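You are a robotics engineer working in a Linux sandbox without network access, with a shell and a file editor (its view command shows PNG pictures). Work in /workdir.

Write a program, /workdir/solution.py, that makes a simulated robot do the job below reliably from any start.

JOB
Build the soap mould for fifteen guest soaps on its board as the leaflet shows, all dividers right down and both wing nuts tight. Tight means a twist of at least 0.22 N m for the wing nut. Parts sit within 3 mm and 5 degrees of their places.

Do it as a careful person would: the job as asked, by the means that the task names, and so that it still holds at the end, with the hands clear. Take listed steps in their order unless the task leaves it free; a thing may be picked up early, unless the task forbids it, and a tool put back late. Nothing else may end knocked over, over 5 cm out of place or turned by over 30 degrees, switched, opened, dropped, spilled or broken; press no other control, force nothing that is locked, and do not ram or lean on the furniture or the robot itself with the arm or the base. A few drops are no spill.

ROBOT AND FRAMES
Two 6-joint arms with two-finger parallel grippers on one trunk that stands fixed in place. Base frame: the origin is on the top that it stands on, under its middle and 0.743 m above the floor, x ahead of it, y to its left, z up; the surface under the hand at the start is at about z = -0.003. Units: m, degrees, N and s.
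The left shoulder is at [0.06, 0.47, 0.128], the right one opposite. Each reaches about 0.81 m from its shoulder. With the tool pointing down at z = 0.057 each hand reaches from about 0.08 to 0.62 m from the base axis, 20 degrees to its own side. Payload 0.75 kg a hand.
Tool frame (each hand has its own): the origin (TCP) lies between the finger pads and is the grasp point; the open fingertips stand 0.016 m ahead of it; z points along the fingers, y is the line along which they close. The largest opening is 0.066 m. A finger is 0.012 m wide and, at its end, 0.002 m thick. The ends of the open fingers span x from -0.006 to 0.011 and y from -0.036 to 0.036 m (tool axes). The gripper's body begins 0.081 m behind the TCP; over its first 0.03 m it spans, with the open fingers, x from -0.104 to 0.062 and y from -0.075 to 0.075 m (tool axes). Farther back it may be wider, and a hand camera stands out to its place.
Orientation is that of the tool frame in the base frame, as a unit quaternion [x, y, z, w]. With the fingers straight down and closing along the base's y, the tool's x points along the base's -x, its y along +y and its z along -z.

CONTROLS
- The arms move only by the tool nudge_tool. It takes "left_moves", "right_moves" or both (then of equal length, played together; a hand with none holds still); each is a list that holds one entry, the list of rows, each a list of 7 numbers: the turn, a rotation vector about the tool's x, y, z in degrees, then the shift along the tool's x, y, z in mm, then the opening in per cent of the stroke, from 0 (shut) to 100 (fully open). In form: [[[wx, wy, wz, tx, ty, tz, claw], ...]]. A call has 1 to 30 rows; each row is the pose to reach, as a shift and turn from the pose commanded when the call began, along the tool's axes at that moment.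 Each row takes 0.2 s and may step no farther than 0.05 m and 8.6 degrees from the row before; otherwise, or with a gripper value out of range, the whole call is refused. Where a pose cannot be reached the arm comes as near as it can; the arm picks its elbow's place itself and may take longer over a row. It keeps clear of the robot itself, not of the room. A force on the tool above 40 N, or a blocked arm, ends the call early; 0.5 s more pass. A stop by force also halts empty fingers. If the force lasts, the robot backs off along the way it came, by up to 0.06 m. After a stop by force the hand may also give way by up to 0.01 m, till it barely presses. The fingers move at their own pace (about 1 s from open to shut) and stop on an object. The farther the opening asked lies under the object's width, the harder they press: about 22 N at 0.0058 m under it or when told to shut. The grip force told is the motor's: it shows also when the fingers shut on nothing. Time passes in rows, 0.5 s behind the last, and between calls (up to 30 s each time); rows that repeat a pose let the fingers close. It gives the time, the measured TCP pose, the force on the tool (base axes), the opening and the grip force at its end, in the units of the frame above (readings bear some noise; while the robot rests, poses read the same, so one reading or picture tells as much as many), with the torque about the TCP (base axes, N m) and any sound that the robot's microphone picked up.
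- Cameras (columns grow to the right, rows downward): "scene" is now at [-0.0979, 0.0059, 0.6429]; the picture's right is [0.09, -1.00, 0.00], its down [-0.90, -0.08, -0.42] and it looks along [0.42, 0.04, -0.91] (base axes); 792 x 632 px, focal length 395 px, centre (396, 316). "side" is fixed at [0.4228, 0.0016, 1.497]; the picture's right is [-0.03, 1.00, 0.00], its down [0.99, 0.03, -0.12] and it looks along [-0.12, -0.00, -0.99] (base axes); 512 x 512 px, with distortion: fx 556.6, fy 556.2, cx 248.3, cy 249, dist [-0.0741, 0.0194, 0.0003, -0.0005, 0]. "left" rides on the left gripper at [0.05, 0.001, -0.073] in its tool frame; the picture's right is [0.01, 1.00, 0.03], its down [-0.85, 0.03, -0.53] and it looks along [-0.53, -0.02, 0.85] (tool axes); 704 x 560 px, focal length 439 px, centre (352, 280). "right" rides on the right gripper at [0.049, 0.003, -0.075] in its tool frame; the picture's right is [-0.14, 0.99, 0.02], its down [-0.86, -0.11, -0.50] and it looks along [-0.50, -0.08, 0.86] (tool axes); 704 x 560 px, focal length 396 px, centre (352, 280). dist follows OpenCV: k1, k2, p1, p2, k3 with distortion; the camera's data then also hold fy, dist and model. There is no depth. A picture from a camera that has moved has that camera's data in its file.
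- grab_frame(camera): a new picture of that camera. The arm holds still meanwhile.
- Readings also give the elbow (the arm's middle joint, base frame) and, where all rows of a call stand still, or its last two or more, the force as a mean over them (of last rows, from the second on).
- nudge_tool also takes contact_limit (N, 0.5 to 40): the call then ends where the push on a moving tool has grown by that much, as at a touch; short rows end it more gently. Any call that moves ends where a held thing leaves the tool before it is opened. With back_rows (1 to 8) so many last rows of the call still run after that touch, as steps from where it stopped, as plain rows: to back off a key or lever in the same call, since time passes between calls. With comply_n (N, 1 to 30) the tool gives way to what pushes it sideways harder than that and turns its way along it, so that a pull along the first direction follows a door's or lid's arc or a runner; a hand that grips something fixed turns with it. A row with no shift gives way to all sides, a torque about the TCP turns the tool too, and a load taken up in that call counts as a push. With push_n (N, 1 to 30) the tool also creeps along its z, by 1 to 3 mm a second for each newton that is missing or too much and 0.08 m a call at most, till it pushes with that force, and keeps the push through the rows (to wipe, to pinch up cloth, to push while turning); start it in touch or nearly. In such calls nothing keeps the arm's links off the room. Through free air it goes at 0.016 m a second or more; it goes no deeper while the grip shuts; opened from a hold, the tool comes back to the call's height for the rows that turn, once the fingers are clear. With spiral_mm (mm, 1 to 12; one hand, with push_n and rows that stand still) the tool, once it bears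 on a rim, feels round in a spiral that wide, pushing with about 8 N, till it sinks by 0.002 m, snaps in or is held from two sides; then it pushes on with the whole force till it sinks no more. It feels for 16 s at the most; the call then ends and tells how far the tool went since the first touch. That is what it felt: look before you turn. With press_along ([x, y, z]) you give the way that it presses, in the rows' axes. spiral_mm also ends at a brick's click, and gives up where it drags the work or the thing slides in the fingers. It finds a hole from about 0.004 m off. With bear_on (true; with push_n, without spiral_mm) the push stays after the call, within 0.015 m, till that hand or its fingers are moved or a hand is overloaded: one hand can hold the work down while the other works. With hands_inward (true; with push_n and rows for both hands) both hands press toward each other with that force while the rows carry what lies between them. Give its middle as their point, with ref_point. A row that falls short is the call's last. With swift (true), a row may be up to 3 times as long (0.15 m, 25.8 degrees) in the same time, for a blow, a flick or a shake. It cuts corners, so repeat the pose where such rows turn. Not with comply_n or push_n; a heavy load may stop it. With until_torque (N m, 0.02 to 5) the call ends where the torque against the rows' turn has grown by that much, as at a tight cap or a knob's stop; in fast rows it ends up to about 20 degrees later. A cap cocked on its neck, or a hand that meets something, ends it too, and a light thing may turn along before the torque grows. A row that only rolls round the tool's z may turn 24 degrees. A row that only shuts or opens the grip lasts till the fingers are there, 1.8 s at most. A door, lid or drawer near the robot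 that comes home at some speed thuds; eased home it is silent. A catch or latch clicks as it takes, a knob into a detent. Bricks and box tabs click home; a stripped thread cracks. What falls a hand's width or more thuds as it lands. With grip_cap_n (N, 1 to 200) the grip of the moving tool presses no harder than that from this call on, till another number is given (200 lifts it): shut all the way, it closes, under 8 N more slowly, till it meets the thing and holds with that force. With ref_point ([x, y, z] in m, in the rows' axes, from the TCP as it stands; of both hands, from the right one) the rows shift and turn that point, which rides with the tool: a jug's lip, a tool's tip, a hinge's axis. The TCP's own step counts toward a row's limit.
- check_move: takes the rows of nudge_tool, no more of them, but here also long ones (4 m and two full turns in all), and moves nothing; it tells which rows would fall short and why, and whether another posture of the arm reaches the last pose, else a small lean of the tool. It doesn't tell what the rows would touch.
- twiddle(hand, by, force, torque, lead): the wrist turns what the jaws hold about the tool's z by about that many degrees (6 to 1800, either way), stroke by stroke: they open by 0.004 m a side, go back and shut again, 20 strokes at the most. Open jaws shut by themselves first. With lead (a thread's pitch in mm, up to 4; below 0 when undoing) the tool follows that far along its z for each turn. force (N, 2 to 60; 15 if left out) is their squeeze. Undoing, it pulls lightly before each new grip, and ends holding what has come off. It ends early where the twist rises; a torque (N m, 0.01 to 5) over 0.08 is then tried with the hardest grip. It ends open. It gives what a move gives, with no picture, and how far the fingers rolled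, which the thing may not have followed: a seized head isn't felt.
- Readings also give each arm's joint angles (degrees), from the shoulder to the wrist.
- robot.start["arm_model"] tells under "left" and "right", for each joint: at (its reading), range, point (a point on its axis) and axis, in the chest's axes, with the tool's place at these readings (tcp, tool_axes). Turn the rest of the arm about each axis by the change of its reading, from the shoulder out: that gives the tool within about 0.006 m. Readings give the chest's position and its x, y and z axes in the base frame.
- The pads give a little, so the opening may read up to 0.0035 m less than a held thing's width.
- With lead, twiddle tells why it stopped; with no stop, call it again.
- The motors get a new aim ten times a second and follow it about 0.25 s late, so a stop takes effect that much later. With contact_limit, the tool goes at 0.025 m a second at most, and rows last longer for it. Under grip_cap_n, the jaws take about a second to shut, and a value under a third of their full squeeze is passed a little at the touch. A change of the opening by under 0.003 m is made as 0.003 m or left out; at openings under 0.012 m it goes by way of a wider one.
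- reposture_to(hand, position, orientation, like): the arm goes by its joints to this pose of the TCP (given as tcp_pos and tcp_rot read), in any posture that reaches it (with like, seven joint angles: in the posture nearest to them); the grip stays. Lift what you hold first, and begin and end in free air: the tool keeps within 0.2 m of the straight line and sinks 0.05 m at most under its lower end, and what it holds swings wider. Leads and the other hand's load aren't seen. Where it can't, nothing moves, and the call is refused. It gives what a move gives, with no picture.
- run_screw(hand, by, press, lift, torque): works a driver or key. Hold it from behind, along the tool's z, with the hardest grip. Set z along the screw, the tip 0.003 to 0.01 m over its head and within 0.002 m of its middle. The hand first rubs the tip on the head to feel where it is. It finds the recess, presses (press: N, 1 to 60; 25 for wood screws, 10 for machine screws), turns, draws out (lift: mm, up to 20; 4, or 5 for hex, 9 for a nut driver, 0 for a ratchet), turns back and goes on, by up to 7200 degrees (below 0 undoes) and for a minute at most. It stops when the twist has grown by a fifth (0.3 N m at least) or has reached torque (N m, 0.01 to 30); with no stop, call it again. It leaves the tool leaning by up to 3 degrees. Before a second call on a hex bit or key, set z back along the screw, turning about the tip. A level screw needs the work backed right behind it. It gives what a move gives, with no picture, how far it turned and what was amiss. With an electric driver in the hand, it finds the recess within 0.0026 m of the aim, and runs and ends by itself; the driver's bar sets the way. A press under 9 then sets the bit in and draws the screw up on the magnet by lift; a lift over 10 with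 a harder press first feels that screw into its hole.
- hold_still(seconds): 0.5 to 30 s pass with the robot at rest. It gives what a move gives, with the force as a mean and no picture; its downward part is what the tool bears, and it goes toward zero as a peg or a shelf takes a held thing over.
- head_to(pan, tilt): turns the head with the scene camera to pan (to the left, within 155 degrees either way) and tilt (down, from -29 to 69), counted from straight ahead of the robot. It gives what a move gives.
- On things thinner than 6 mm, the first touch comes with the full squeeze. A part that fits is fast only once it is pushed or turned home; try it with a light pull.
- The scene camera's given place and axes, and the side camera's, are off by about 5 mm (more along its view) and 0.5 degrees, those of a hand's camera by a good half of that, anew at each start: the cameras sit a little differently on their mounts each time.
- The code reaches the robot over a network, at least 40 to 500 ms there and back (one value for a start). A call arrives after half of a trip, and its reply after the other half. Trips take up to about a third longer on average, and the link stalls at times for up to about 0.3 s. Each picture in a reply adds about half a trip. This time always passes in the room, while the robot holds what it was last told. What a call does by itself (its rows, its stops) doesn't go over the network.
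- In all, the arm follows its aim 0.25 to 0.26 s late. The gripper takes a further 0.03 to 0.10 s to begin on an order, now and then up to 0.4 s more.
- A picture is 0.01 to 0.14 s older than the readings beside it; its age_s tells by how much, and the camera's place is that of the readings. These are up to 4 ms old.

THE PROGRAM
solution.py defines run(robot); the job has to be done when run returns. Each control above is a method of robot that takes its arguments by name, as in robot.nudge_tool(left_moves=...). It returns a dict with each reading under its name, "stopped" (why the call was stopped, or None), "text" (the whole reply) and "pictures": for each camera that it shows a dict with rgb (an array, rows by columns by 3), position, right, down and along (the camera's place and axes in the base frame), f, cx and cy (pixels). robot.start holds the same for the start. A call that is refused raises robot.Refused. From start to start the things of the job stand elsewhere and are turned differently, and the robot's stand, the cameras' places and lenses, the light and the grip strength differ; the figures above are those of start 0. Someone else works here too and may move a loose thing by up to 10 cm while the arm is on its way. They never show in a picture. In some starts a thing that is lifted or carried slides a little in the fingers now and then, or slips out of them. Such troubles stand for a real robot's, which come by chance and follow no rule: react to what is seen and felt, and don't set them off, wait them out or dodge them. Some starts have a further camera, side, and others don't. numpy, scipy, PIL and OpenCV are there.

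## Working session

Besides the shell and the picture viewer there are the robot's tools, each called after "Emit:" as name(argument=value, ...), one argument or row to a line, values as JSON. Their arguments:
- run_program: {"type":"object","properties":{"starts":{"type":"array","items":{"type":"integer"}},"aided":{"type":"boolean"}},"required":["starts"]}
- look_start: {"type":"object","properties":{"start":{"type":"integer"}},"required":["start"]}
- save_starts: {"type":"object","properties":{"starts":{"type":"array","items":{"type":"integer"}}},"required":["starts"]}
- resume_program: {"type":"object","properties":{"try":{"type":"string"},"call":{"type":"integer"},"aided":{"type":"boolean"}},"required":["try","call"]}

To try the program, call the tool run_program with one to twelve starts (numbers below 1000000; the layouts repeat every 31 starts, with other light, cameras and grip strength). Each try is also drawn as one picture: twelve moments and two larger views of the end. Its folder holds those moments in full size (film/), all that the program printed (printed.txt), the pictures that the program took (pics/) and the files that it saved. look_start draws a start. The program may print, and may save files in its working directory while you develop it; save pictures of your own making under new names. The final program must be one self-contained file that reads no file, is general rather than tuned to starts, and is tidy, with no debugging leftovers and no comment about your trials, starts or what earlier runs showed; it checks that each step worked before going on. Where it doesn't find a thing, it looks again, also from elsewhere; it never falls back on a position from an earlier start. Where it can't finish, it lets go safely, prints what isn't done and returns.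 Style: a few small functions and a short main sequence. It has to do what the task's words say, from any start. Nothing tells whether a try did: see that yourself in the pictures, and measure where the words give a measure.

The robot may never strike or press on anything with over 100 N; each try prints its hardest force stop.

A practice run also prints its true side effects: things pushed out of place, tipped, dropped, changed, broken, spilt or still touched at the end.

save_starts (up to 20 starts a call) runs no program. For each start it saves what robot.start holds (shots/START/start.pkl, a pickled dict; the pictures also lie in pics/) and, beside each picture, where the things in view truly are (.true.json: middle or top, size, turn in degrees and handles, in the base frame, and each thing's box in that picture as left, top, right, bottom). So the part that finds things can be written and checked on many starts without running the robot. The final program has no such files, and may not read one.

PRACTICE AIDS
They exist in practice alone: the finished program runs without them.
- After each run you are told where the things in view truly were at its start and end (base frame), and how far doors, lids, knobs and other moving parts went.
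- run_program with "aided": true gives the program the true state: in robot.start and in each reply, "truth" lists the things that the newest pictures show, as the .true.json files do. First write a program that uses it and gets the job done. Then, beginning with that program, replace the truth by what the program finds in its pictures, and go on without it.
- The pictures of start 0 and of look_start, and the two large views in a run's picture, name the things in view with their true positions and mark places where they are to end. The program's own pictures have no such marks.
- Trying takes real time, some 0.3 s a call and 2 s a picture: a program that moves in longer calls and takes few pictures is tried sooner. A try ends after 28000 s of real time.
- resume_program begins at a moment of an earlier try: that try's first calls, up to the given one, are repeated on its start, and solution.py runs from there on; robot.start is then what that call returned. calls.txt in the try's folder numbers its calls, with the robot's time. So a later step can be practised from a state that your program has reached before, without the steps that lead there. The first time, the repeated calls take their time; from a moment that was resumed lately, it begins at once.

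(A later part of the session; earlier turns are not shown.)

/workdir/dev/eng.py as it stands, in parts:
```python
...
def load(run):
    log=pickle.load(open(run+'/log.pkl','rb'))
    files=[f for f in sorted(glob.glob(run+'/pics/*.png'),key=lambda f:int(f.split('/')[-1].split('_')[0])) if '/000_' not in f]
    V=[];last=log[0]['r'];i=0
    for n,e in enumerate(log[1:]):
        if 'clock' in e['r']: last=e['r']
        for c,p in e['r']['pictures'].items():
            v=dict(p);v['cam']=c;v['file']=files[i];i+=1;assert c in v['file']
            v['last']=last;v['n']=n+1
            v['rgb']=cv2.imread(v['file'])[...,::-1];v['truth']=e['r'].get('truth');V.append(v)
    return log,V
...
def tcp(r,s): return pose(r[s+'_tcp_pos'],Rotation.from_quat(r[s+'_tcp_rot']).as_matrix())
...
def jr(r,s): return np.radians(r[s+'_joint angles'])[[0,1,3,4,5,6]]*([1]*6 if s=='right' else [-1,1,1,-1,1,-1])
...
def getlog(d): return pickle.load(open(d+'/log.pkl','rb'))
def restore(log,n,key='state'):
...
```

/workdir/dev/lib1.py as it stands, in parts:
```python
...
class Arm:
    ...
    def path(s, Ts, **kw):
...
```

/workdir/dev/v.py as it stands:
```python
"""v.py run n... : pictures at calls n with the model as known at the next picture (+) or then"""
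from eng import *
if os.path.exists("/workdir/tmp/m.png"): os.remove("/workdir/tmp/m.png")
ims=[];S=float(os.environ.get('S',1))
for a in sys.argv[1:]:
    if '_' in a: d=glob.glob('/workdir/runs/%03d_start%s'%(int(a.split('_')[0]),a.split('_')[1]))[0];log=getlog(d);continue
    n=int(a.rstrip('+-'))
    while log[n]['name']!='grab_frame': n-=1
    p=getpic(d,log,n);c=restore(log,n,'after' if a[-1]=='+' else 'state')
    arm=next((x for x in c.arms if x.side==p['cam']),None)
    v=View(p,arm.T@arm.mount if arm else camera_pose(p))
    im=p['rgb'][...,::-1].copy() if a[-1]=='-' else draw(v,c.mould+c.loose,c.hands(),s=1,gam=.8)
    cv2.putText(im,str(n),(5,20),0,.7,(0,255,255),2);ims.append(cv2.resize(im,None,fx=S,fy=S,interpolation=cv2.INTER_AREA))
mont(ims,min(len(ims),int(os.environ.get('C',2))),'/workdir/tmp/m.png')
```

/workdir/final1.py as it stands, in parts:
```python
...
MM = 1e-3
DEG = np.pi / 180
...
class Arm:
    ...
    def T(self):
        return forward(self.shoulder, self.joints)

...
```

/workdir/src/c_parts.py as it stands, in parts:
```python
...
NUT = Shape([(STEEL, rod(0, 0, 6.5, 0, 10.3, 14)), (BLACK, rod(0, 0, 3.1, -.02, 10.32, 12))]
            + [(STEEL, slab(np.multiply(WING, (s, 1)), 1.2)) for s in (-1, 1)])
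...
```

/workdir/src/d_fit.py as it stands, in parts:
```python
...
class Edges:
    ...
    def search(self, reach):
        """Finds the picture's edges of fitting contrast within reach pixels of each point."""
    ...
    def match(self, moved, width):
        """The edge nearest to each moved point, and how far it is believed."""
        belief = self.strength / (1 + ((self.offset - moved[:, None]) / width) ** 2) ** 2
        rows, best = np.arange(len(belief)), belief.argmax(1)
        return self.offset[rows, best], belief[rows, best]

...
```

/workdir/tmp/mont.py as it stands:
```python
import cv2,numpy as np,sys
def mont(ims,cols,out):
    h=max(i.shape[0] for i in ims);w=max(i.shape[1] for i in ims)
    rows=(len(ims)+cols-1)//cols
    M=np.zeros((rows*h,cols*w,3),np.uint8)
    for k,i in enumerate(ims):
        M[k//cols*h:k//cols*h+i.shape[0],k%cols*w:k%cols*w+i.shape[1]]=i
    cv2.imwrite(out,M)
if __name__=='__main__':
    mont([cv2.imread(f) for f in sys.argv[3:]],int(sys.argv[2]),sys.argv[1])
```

View /workdir/tmp/m.png

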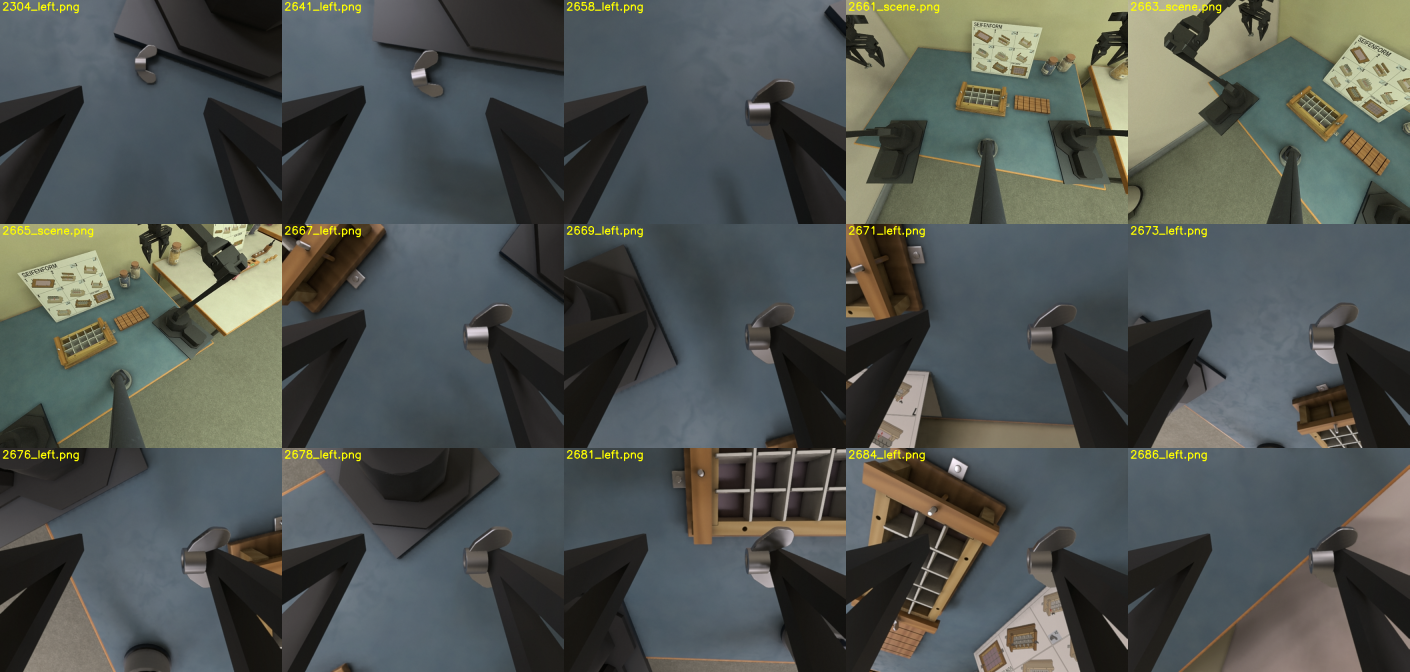

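Emit:
run_program(
  starts=[1010,1011,1008,1042],
  aided=true,
)

```text
start 1010: the program ran to its end; ended at 3076 s after 1556 calls; force stops 0; side effects: none; picture: runs/050_start1010/film.png
truly, at the start (base frame, m): long wall middle [0.183, -0.031, 0.018], turned -92.0 degrees; end wall middle [0.524, 0.189, 0.018], turned 81.0 degrees; long wall middle [0.12, 0.176, 0.018], turned -6.0 degrees; end wall middle [0.061, -0.179, 0.018], turned -169.0 degrees; long divider middle [0.293, -0.278, 0.026], turned -4.0 degrees; long divider middle [0.291, -0.314, 0.026], turned -4.0 degrees; short divider middle [0.288, -0.35, 0.026], turned -4.0 degrees; short divider middle [0.286, -0.386, 0.026], turned -4.0 degrees; short divider middle [0.283, -0.422, 0.026], turned -4.0 degrees; short divider middle [0.281, -0.458, 0.026], turned -4.0 degrees; clamp bar middle [0.399, 0.186, 0.006], turned -40.0 degrees; clamp bar middle [0.521, 0.402, 0.006], turned -69.0 degrees; wing nut middle [0.225, 0.23, 0.002], turned 100.0 degrees; wing nut middle [0.347, 0.299, 0.002], turned -73.0 degrees; cornflower jar middle [0.634, -0.447, 0.052], turned -36.0 degrees; soap flake jar middle [0.631, -0.615, 0.052], turned -165.0 degrees
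truly, at the end (base frame, m): long wall middle [0.218, -0.047, 0.034], turned 86.0 degrees; end wall middle [0.292, 0.061, 0.034], turned -4.0 degrees; long wall middle [0.35, -0.056, 0.034], turned -94.0 degrees; end wall middle [0.277, -0.164, 0.034], turned 176.0 degrees; long divider middle [0.304, -0.052, 0.038], turned 86.0 degrees; long divider middle [0.265, -0.05, 0.038], turned -94.0 degrees; short divider middle [0.289, 0.013, 0.038], turned -4.0 degrees; short divider middle [0.286, -0.029, 0.038], turned 176.0 degrees; short divider middle [0.283, -0.072, 0.038], turned -4.0 degrees; short divider middle [0.28, -0.115, 0.038], turned -5.0 degrees; clamp bar middle [0.275, -0.178, 0.058], turned 86.0 degrees; clamp bar middle [0.292, 0.075, 0.058], turned 86.0 degrees; wing nut middle [0.275, -0.179, 0.079], turned -44.0 degrees; wing nut middle [0.292, 0.075, 0.079], turned -41.0 degrees; cornflower jar middle [0.634, -0.447, 0.052], turned -36.0 degrees; soap flake jar middle [0.631, -0.615, 0.052], turned -165.0 degrees
The mould is built and both wing nuts are tight.

start 1011: the program ran to its end; ended at 3148 s after 2469 calls; force stops 0; side effects: none; picture: runs/050_start1011/film.png
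truly, at the start (base frame, m): long wall middle [0.312, 0.259, 0.014], turned -9.0 degrees; end wall middle [0.467, -0.022, 0.014], turned -73.0 degrees; long wall middle [0.443, 0.277, 0.014], turned -21.0 degrees; end wall middle [0.433, -0.147, 0.014], turned -15.0 degrees; long divider middle [0.292, -0.192, 0.021], turned -9.0 degrees; long divider middle [0.263, -0.223, 0.021], turned -10.0 degrees; short divider middle [0.281, -0.263, 0.021], turned -9.0 degrees; short divider middle [0.275, -0.299, 0.021], turned -9.0 degrees; short divider middle [0.269, -0.334, 0.021], turned -9.0 degrees; short divider middle [0.263, -0.37, 0.021], turned -9.0 degrees; clamp bar middle [0.469, 0.353, 0.002], turned -100.0 degrees; clamp bar middle [0.541, 0.514, 0.002], turned 43.0 degrees; wing nut middle [0.184, 0.398, -0.002], turned -167.0 degrees; wing nut middle [0.325, 0.413, -0.002], turned 25.0 degrees; leaflet middle [0.63, -0.102, 0.124], turned -101.0 degrees; cornflower jar middle [0.566, -0.441, 0.048], turned -147.0 degrees
truly, at the end (base frame, m): long wall middle [0.369, 0.024, 0.03], turned -99.0 degrees; end wall middle [0.323, 0.145, 0.03], turned -9.0 degrees; long wall middle [0.239, 0.045, 0.03], turned 81.0 degrees; end wall middle [0.286, -0.076, 0.03], turned 171.0 degrees; long divider middle [0.324, 0.032, 0.033], turned -99.0 degrees; long divider middle [0.285, 0.038, 0.033], turned 81.0 degrees; short divider middle [0.315, 0.098, 0.033], turned 171.0 degrees; short divider middle [0.308, 0.056, 0.033], turned 171.0 degrees; short divider middle [0.301, 0.013, 0.033], turned 170.0 degrees; short divider middle [0.294, -0.029, 0.033], turned 170.0 degrees; clamp bar middle [0.284, -0.092, 0.053], turned 81.0 degrees; clamp bar middle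 [0.324, 0.16, 0.053], turned 81.0 degrees; wing nut middle [0.324, 0.159, 0.074], turned 163.0 degrees; wing nut middle [0.283, -0.091, 0.074], turned 128.0 degrees; cornflower jar middle [0.566, -0.441, 0.048], turned -147.0 degrees; soap flake jar middle [0.594, -0.567, 0.048], turned -174.0 degrees
Trying again: a pose was out of reach.
Trying again: a pose was out of reach.
Trying again: a pose was out of reach.
Trying again: a pose was out of reach.
Trying again: a pose was out of reach.
The mould is built and both wing nuts are tight.

start 1008: the program ran to its end; ended at 2717 s after 1845 calls; force stops 0; side effects: none; picture: runs/050_start1008/film.png
truly, at the start (base frame, m): long wall middle [0.206, 0.14, 0.015], turned -150.0 degrees; end wall middle [0.138, -0.055, 0.015], turned 74.0 degrees; long wall middle [0.297, 0.27, 0.015], turned 26.0 degrees; end wall middle [0.391, -0.011, 0.015], turned 97.0 degrees; long divider middle [0.339, -0.261, 0.023], turned 13.0 degrees; long divider middle [0.347, -0.296, 0.023], turned 13.0 degrees; short divider middle [0.355, -0.331, 0.023], turned 13.0 degrees; short divider middle [0.363, -0.367, 0.023], turned 13.0 degrees; short divider middle [0.37, -0.402, 0.023], turned 13.0 degrees; short divider middle [0.378, -0.437, 0.023], turned 13.0 degrees; clamp bar middle [0.284, 0.337, 0.003], turned -74.0 degrees; clamp bar middle [0.07, 0.351, 0.003], turned -88.0 degrees; wing nut middle [0.076, 0.219, 0.0], turned 60.0 degrees; wing nut middle [0.222, 0.496, 0.0], turned -28.0 degrees; leaflet middle [0.605, 0.009, 0.126], turned -77.0 degrees; cornflower jar middle [0.685, -0.325, 0.049], turned -54.0 degrees
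truly, at the end (base frame, m): long wall middle [0.33, -0.032, 0.031], turned -77.0 degrees; end wall middle [0.241, 0.063, 0.031], turned 13.0 degrees; long wall middle [0.201, -0.061, 0.031], turned 103.0 degrees; end wall middle [0.291, -0.156, 0.031], turned -168.0 degrees; long divider middle [0.285, -0.042, 0.035], turned 103.0 degrees; long divider middle [0.247, -0.05, 0.035], turned -77.0 degrees; short divider middle [0.252, 0.017, 0.035], turned 12.0 degrees; short divider middle [0.261, -0.025, 0.035], turned 12.0 degrees; short divider middle [0.271, -0.067, 0.035], turned -167.0 degrees; short divider middle [0.28, -0.109, 0.035], turned 13.0 degrees; clamp bar middle [0.294, -0.171, 0.055], turned -77.0 degrees; clamp bar middle [0.238, 0.077, 0.055], turned -77.0 degrees; wing nut middle [0.293, -0.171, 0.076], turned 150.0 degrees; wing nut middle [0.238, 0.077, 0.076], turned 145.0 degrees
Trying again: the part is no longer where it was.
Trying again: the fingers did not close on the part 22.2.
The mould is built and both wing nuts are tight.

start 1042: the program ran to its end; ended at 3386 s after 2805 calls; force stops 8, the hardest at 60 N; side effects: none; picture: runs/050_start1042/film.png
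truly, at the start (base frame, m): long wall middle [0.312, 0.259, 0.018], turned -9.0 degrees; end wall middle [0.467, -0.022, 0.018], turned -73.0 degrees; long wall middle [0.443, 0.277, 0.018], turned -21.0 degrees; end wall middle [0.433, -0.147, 0.018], turned -15.0 degrees; long divider middle [0.292, -0.192, 0.025], turned -9.0 degrees; long divider middle [0.263, -0.223, 0.025], turned -10.0 degrees; short divider middle [0.281, -0.263, 0.025], turned -9.0 degrees; short divider middle [0.275, -0.299, 0.025], turned -9.0 degrees; short divider middle [0.269, -0.334, 0.025], turned -9.0 degrees; short divider middle [0.263, -0.37, 0.025], turned -9.0 degrees; clamp bar middle [0.469, 0.353, 0.006], turned -100.0 degrees; clamp bar middle [0.541, 0.514, 0.006], turned 43.0 degrees; wing nut middle [0.184, 0.398, 0.002], turned -167.0 degrees; wing nut middle [0.325, 0.413, 0.002], turned 25.0 degrees; leaflet middle [0.63, -0.102, 0.128], turned -101.0 degrees; cornflower jar middle [0.566, -0.441, 0.052], turned -147.0 degrees
truly, at the end (base frame, m): long wall middle [0.369, 0.024, 0.034], turned -99.0 degrees; end wall middle [0.322, 0.145, 0.034], turned -9.0 degrees; long wall middle [0.239, 0.045, 0.034], turned 81.0 degrees; end wall middle [0.287, -0.076, 0.034], turned 171.0 degrees; long divider middle [0.324, 0.032, 0.037], turned 81.0 degrees; long divider middle [0.285, 0.038, 0.037], turned 81.0 degrees; short divider middle [0.315, 0.099, 0.037], turned 170.0 degrees; short divider middle [0.308, 0.056, 0.037], turned -9.0 degrees; short divider middle [0.301, 0.014, 0.037], turned 171.0 degrees; short divider middle [0.294, -0.029, 0.037], turned 171.0 degrees; clamp bar middle [0.284, -0.091, 0.058], turned 82.0 degrees; clamp bar middle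 [0.324, 0.16, 0.058], turned 81.0 degrees; wing nut middle [0.184, 0.403, 0.001], turned -169.0 degrees; wing nut middle [0.283, -0.091, 0.078], turned -49.0 degrees; cornflower jar middle [0.566, -0.441, 0.052], turned -147.0 degrees; soap flake jar middle [0.594, -0.566, 0.052], turned -174.0 degrees
Trying again: a pose was out of reach.
Trying again: a pose was out of reach.
Trying again: a pose was out of reach.
Trying again: stopped in row 1 (left hand): the force on the tool passed its limit at 40 N (the readings are from after the stop); the commanded pose is now the measured one.
Trying again: stopped in row 7 (left hand): the force on the tool passed its limit at 48 N (the readings are from after the stop); the commanded pose is now the measured one.
Trying again: stopped in row 7 (left hand): the force on the tool passed its limit at 54 N (the readings are from after the stop); the commanded pose is now the measured one.
Trying again: stopped in row 8 (left hand): the force on the tool passed its limit at 60 N (the readings are from after the stop); the commanded pose is now the measured one.
Trying again: stopped in row 7 (left hand): the force on the tool passed its limit at 54 N (the readings are from after the stop); the commanded pose is now the measured one.
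Trying again: stopped in row 7 (left hand): the force on the tool passed its limit at 55 N (the readings are from after the stop); the commanded pose is now the measured one.
Trying again: stopped in row 7 (left hand): the force on the tool passed its limit at 55 N (the readings are from after the stop); the commanded pose is now the measured one.
Given up: stopped in row 7 (left hand): the force on the tool passed its limit at 58 N (the readings are from after the stop); the commanded pose is now the measured one.
Not done: wing nut
```

```bash
cd /workdir; for s in 1011 1042; do awk '/DONE wing nut/{f=1} f' runs/050_start$s/notes.txt | grep -E "PLAN|TROUBLE|LETD" | cut -c1-62 | tr '\n' ';'; echo; done; cd dev; cat > t.py <<'EOF'
from eng import *
import re
for s in (1011,1042):
    log=getlog('/workdir/runs/050_start%d'%s);k=0
    for n,e in enumerate(log):
        if e['name']=='nudge_tool' and (e['r']['stopped'] or 'out of reach' in e['r']['text']):
            r=e['r'];T=tcp(r,'left');k+=1
            if k>7: continue
            print(s,n,[l for l in r['text'].splitlines() if 'reach' in l or 'stopped' in l][0][60:150] if k==1 else bool(r['stopped']),(T[:3,3]/MM).round(),T[:3,2],(jr(r,'left')/DEG).round(),r['left_force'],r['left_opening'])
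EOF
python3 t.py
```

```text
1335: PLAN wing nut [[left .00 90]] 14 [320.0 360.0 -9.3];1340: TROUBLE fetch 1 a pose was out of reach;1436: PLAN wing nut [[left .00 90]] 14 [320.0 360.0 -9.3];1440: TROUBLE fetch 2 a pose was out of reach;1446: LETDOWN [182.7 392.5 -8.8];1708: PLAN wing nut [[left .00 104]] 14 [320.0 320.0 -9.3];1712: TROUBLE fetch 3 a pose was out of reach;1838: PLAN wing nut [[left .00 104]] 14 [320.0 360.0 -9.3];1842: TROUBLE fetch 4 a pose was out of reach;2219: PLAN wing nut [[left .00 94]] 14 [320.0 360.0 -9.3];2239: PLAN wing nut [[left -.00 75]] 14 [360.0 360.0 -15.6];2257: PLAN wing nut [[left .00 0]] 14 [322.2 153.4 64.4];
1269: PLAN wing nut [[left .00 90]] 14 [320.0 360.0 2.0];1274: TROUBLE fetch 1 a pose was out of reach;1327: PLAN wing nut [[left .00 104]] 14 [320.0 360.0 2.0];1331: TROUBLE fetch 2 a pose was out of reach;1337: LETDOWN [183.2 407.5 2.6];1394: PLAN wing nut [[left .00 94]] 14 [320.0 360.0 2.0];1402: TROUBLE fetch 3 stopped in row 1 (left hand): the force ;1637: PLAN wing nut [[left .00 100]] 14 [360.0 400.0 2.0];1641: TROUBLE fetch 4 stopped in row 7 (left hand): the force ;1746: PLAN wing nut [[left .00 100]] 14 [320.0 360.0 2.0];1750: TROUBLE fetch 5 stopped in row 7 (left hand): the force ;1755: LETDOWN [182.9 411.3 3.3];1762: LETDOWN [556.0 -484.4 4.6];1771: LETDOWN [555.7 -484.0 4.2];2043: PLAN wing nut [[left .00 100]] 14 [320.0 360.0 2.0];2047: TROUBLE fetch 6 stopped in row 8 (left hand): the force ;2265: PLAN wing nut [[left .00 100]] 14 [360.0 400.0 2.0];2269: TROUBLE fetch 7 stopped in row 7 (left hand): the force ;2567: PLAN wing nut [[left .00 100]] 14 [360.0 400.0 2.0];2571: TROUBLE fetch 8 stopped in row 7 (left hand): the force ;2576: LETDOWN [182.6 411.5 2.9];2582: LETDOWN [335.8 -125.8 5.9];2722: PLAN wing nut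 [[left .00 100]] 14 [320.0 360.0 2.0];2726: TROUBLE fetch 9 stopped in row 7 (left hand): the force ;2796: PLAN wing nut [[left .00 100]] 14 [320.0 360.0 2.0];2800: TROUBLE fetch 10 stopped in row 7 (left hand): the force;
1011 1020 w 3 (row 3: the arm would meet the robot's body; short by 0.007 m and 0.0 degrees) [194. 405.  30.] [-0.28 -0.04 -0.96] [-17. -14. 149.  -8.  60. -25.] [0.6, 1.7, 7.8] 0.052
1011 1340 False [193. 406.  21.] [-0.28 -0.04 -0.96] [-16. -12. 150.  -8.  58. -24.] [1.4, 1.6, 7.2] 0.0515
1011 1440 False [194. 404.  25.] [-0.28 -0.04 -0.96] [-17. -13. 149.  -8.  59. -25.] [0.9, 1.0, 7.9] 0.0515
1011 1712 False [191. 398.  23.] [-0.13  0.26 -0.96] [-38. -12. 149.   8.  59.  20.] [-0.6, -2.5, 6.5] 0.0515
1011 1842 False [191. 398.  22.] [-0.14  0.26 -0.95] [-38. -11. 149.   8.  59.  20.] [-0.4, -1.1, 7.2] 0.0515
1042 958 w 4 (row 4: the arm would meet the robot's body; short by 0.006 m and 0.0 degrees) [194. 405.  31.] [-0.28 -0.04 -0.96] [-17. -14. 149.  -8.  60. -25.] [0.6, 1.2, 8.3] 0.0518
1042 1274 False [193. 404.  27.] [-0.28 -0.04 -0.96] [-17. -14. 149.  -8.  59. -25.] [1.4, 2.1, 7.5] 0.052
1042 1331 False [191. 397.  26.] [-0.13  0.26 -0.96] [-39. -12. 149.   8.  60.  20.] [0.5, -1.2, 7.2] 0.052
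1042 1402 True [190. 401.  12.] [-0.28  0.02 -0.96] [-21. -10. 150.  -6.  56. -16.] [-1.7, -1.0, 2.7] 0.0379
1042 1641 True [201. 414.  24.] [-0.59 -0.32 -0.74] [  2.   6. 140. -18.  74.  25.] [-1.7, -1.4, 1.7] 0.0515
1042 1750 True [201. 413.  24.] [-0.6  -0.31 -0.74] [  1.   6. 140. -18.  74.  25.] [-2.0, -1.1, 2.5] 0.051
1042 2047 True [202. 412.  24.] [-0.59 -0.31 -0.74] [  1.   6. 140. -18.  74.  26.] [-2.3, -2.0, 2.7] 0.0515
```

```bash
cd /workdir/dev; cat > t.py <<'EOF'
from eng import *
import re
for d in sorted(glob.glob('/workdir/runs/0[345]?_*')):
    if not os.path.exists(d+'/notes.txt') or not os.path.exists(d+'/log.pkl'): continue
    L=[l for l in open(d+'/notes.txt') if re.search('PLAN|TROUBLE|LETD|ROOM',l)];log=None;out=[]
    for l,nx in zip(L,L[1:]):
        m=re.match(r'(\d+): PLAN wing nut \[\[(\w+) \S+ (\d+)\]\]',l)
        if m and int(m[3]) not in (0,15,30,45,75) and 'reach' not in nx and 'force' not in nx:
            log=log or getlog(d);n=int(m[1])
            op=[e['r'][m[2]+'_opening'] for e in log[n:int(nx.split(':')[0])] if e['name']=='nudge_tool' and m[2]+'_moves' in e['kw'] and e['kw'][m[2]+'_moves'][0][0][6]==0]
            out.append('%s:%s:%s'%(m[3],round(op[-1]*1000,1) if op else None,nx.split()[1][:4]))
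    if out: print(d[14:].replace('_start',' '),'L%d'%(int(d.split('start')[1])%31),*out,end=' | ')
log=getlog('/workdir/runs/050_start1042');c=restore(log,1639,'after');nut=[b for b in c.loose if b.shape is NUT][0];print();print(nut.T,c.table,c.arms[0].shoulder)
EOF
python3 t.py; S=.7 python3 v.py 50_1042 1639+ 1396+
```

```text
030 31 L0 101:None:TROU | 030 32 L1 105:34.6:PLAN 60:33.3:PLAN 60:34.6:PLAN 130:34.6:PLAN 130:34.6:PLAN | 030 34 L3 105:34.6:PLAN | 030 35 L4 76:30.4:PLAN 60:34.6:PLAN | 030 36 L5 60:34.3:PLAN 105:34.6:PLAN | 030 37 L6 105:34.5:PLAN 50:34.5:PLAN | 036 33 L2 90:12.6:LETD 101:28.9:PLAN 105:34.5:PLAN | 036 38 L7 90:11.1:PLAN | 036 44 L13 105:34.4:PLAN | 036 50 L19 94:10.2:PLAN | 037 39 L8 76:34.2:PLAN | 037 45 L14 90:12.5:PLAN | 037 54 L23 100:None:TROU 86:None:TROU 86:None:TROU | 037 58 L27 105:34.5:PLAN | 038 57 L26 105:34.6:PLAN | 038 61 L30 105:34.6:PLAN | 038 74 L12 90:18.9:PLAN | 038 78 L16 90:10.6:LETD | 040 100 L7 90:11.5:PLAN | 040 101 L8 76:34.0:PLAN | 040 105 L12 90:12.0:PLAN | 040 91 L29 105:34.5:PLAN | 040 93 L0 104:34.2:PLAN | 040 94 L1 105:34.7:PLAN 105:34.7:PLAN | 040 95 L2 90:10.0:PLAN 105:34.4:PLAN 105:34.4:PLAN 105:34.4:PLAN | 040 99 L6 90:12.7:LETD | 041 5 L5 105:34.6:PLAN | 042 0 L0 104:33.8:TROU 128:11.9:PLAN | 042 14 L14 90:12.6:TROU | 042 7 L7 90:12.6:TROU | 050 1008 L16 105:34.5:PLAN | 050 1011 L19 94:13.0:PLAN | 
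[[-0.98 -0.1  -0.19  0.19]
 [-0.21  0.44  0.87  0.4 ]
 [ 0.    0.89 -0.45  0.01]
 [ 0.    0.    0.    1.  ]] -0.004359523905717847 [0.05 0.48 0.13]
```

View /workdir/tmp/m.png

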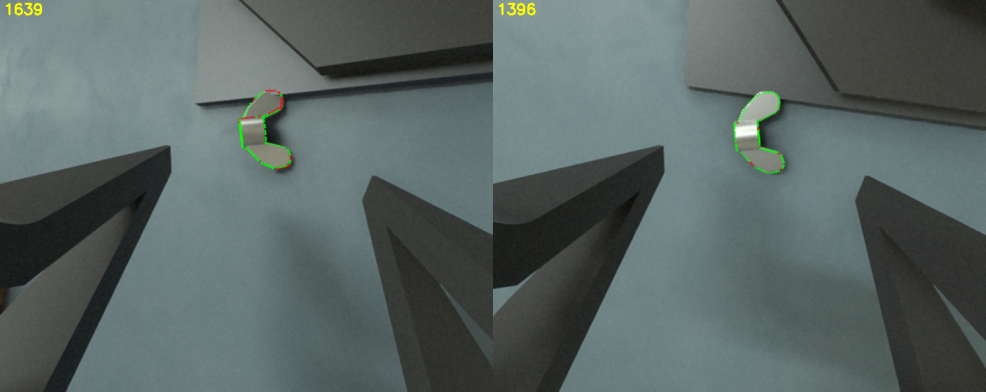

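```bash
cd /workdir && ls && ls src dev && wc -l src/* && cat build.sh && cat mkfinal.py
```

```text
__pycache__
build.sh
dev
final1.py
mkfinal.py
pics
runs
shots
solution.py
src
src_bak1
src_bak2
src_bak3
src_bak4
src_dev
start0
tmp
dev:
an1.py
an2.py
an3.py
an4.py
an5.py
an6.py
an7.py
by.py
ck.py
cl.py
eng.py
f1.py
f2.py
f3.py
f4.py
fl.py
foot.py
g1.py
g2.py
g3.py
g4.py
g5.py
g6.py
gr.py
h1.py
h2.py
hn.py
hv.py
j1.py
k1.py
k2.py
lag.py
lf.py
lib0.py
lib1.py
m0.py
m1.py
m2.py
m20.py
m3.py
m4.py
m5.py
m6.py
m7.py
m8.py
m9.py
md.py
mr.py
mres.sh
n1.py
n2.py
nf.py
np.py
nr.py
nv.py
p1.py
p2.py
p3.py
p4.py
pl.py
pp.py
r1.py
res.py
sl.py
snd.py
st.py
state.py
states.py
sub.py
t.py
tb.sh
tr.py
tu.py
v.py
vis1.py
z.py

src:
a_geo.py
b_shape.py
c_parts.py
d_fit.py
d_zfind.py
e_kin.py
f_arm.py
g_look.py
h_plan.py
i_move.py
j_nuts.py
k_main.py
   90 src/a_geo.py
  129 src/b_shape.py
   37 src/c_parts.py
  143 src/d_fit.py
  147 src/d_zfind.py
   47 src/e_kin.py
  251 src/f_arm.py
  288 src/g_look.py
  145 src/h_plan.py
  261 src/i_move.py
  156 src/j_nuts.py
  113 src/k_main.py
 1807 total
#!/bin/sh
# build.sh [dev main file]
cd /workdir
cat src/*.py > solution.py
if [ -n "$1" ]; then cat dev/foot.py "$@" >> solution.py; fi
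python3 -m py_compile solution.py && wc -l solution.py
import glob, re
s = '\n'.join(open(f).read().strip('\n') + '\n\n' for f in sorted(glob.glob('/workdir/src/*.py')))
s = s.replace("gauge.dbg = fit(views, [part] + cell.mould, groups, hands, (10, 5, 2))[0]", "fit(views, [part] + cell.mould, groups, hands, (10, 5, 2))")
s = s.replace("part %.1f' % arm.opening", "part'")
s = '\n'.join(l for l in s.split('\n') if not re.search(r'\bnote\(|\.dbg|push_home\.L|plan\.cost', l))
s = re.sub(r'\n{4,}', '\n\n\n', s).rstrip('\n') + '\n'
open('/workdir/solution.py', 'w').write(s)
compile(s, 'solution.py', 'exec')
print(s.count('\n'), 'lines; over 130:', [(i + 1, len(l)) for i, l in enumerate(s.split('\n')) if len(l) > 130])
import ast, builtins
t = ast.parse(s)
used = {n.id for n in ast.walk(t) if isinstance(n, ast.Name) and isinstance(n.ctx, ast.Load)} | {n.attr for n in ast.walk(t) if isinstance(n, ast.Attribute) and isinstance(n.ctx, ast.Load)}
made = {n.id for n in ast.walk(t) if isinstance(n, ast.Name) and isinstance(n.ctx, ast.Store)} | {n.name for n in ast.walk(t) if isinstance(n, (ast.FunctionDef, ast.ClassDef))} | {n.arg for n in ast.walk(t) if isinstance(n, ast.arg)} | {a.asname or a.name for n in ast.walk(t) if isinstance(n, (ast.Import, ast.ImportFrom)) for a in n.names} | {n.attr for n in ast.walk(t) if isinstance(n, ast.Attribute) and isinstance(n.ctx, ast.Store)} | {n.name for n in ast.walk(t) if isinstance(n, ast.ExceptHandler)}
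print('unused', made - used)
print('undefined', {n.id for n in ast.walk(t) if isinstance(n, ast.Name)} - made - set(dir(builtins)))
for f in ast.walk(t):
    if isinstance(f, ast.FunctionDef):
        u = {n.id for n in ast.walk(f) if isinstance(n, ast.Name) and isinstance(n.ctx, ast.Load)}
        m = {n.id for n in ast.walk(f) if isinstance(n, ast.Name) and isinstance(n.ctx, ast.Store)} | {n.arg for n in ast.walk(f) if isinstance(n, ast.arg)}
        if m - u - {'_'}: print(f.name, m - u - {'_'})
```

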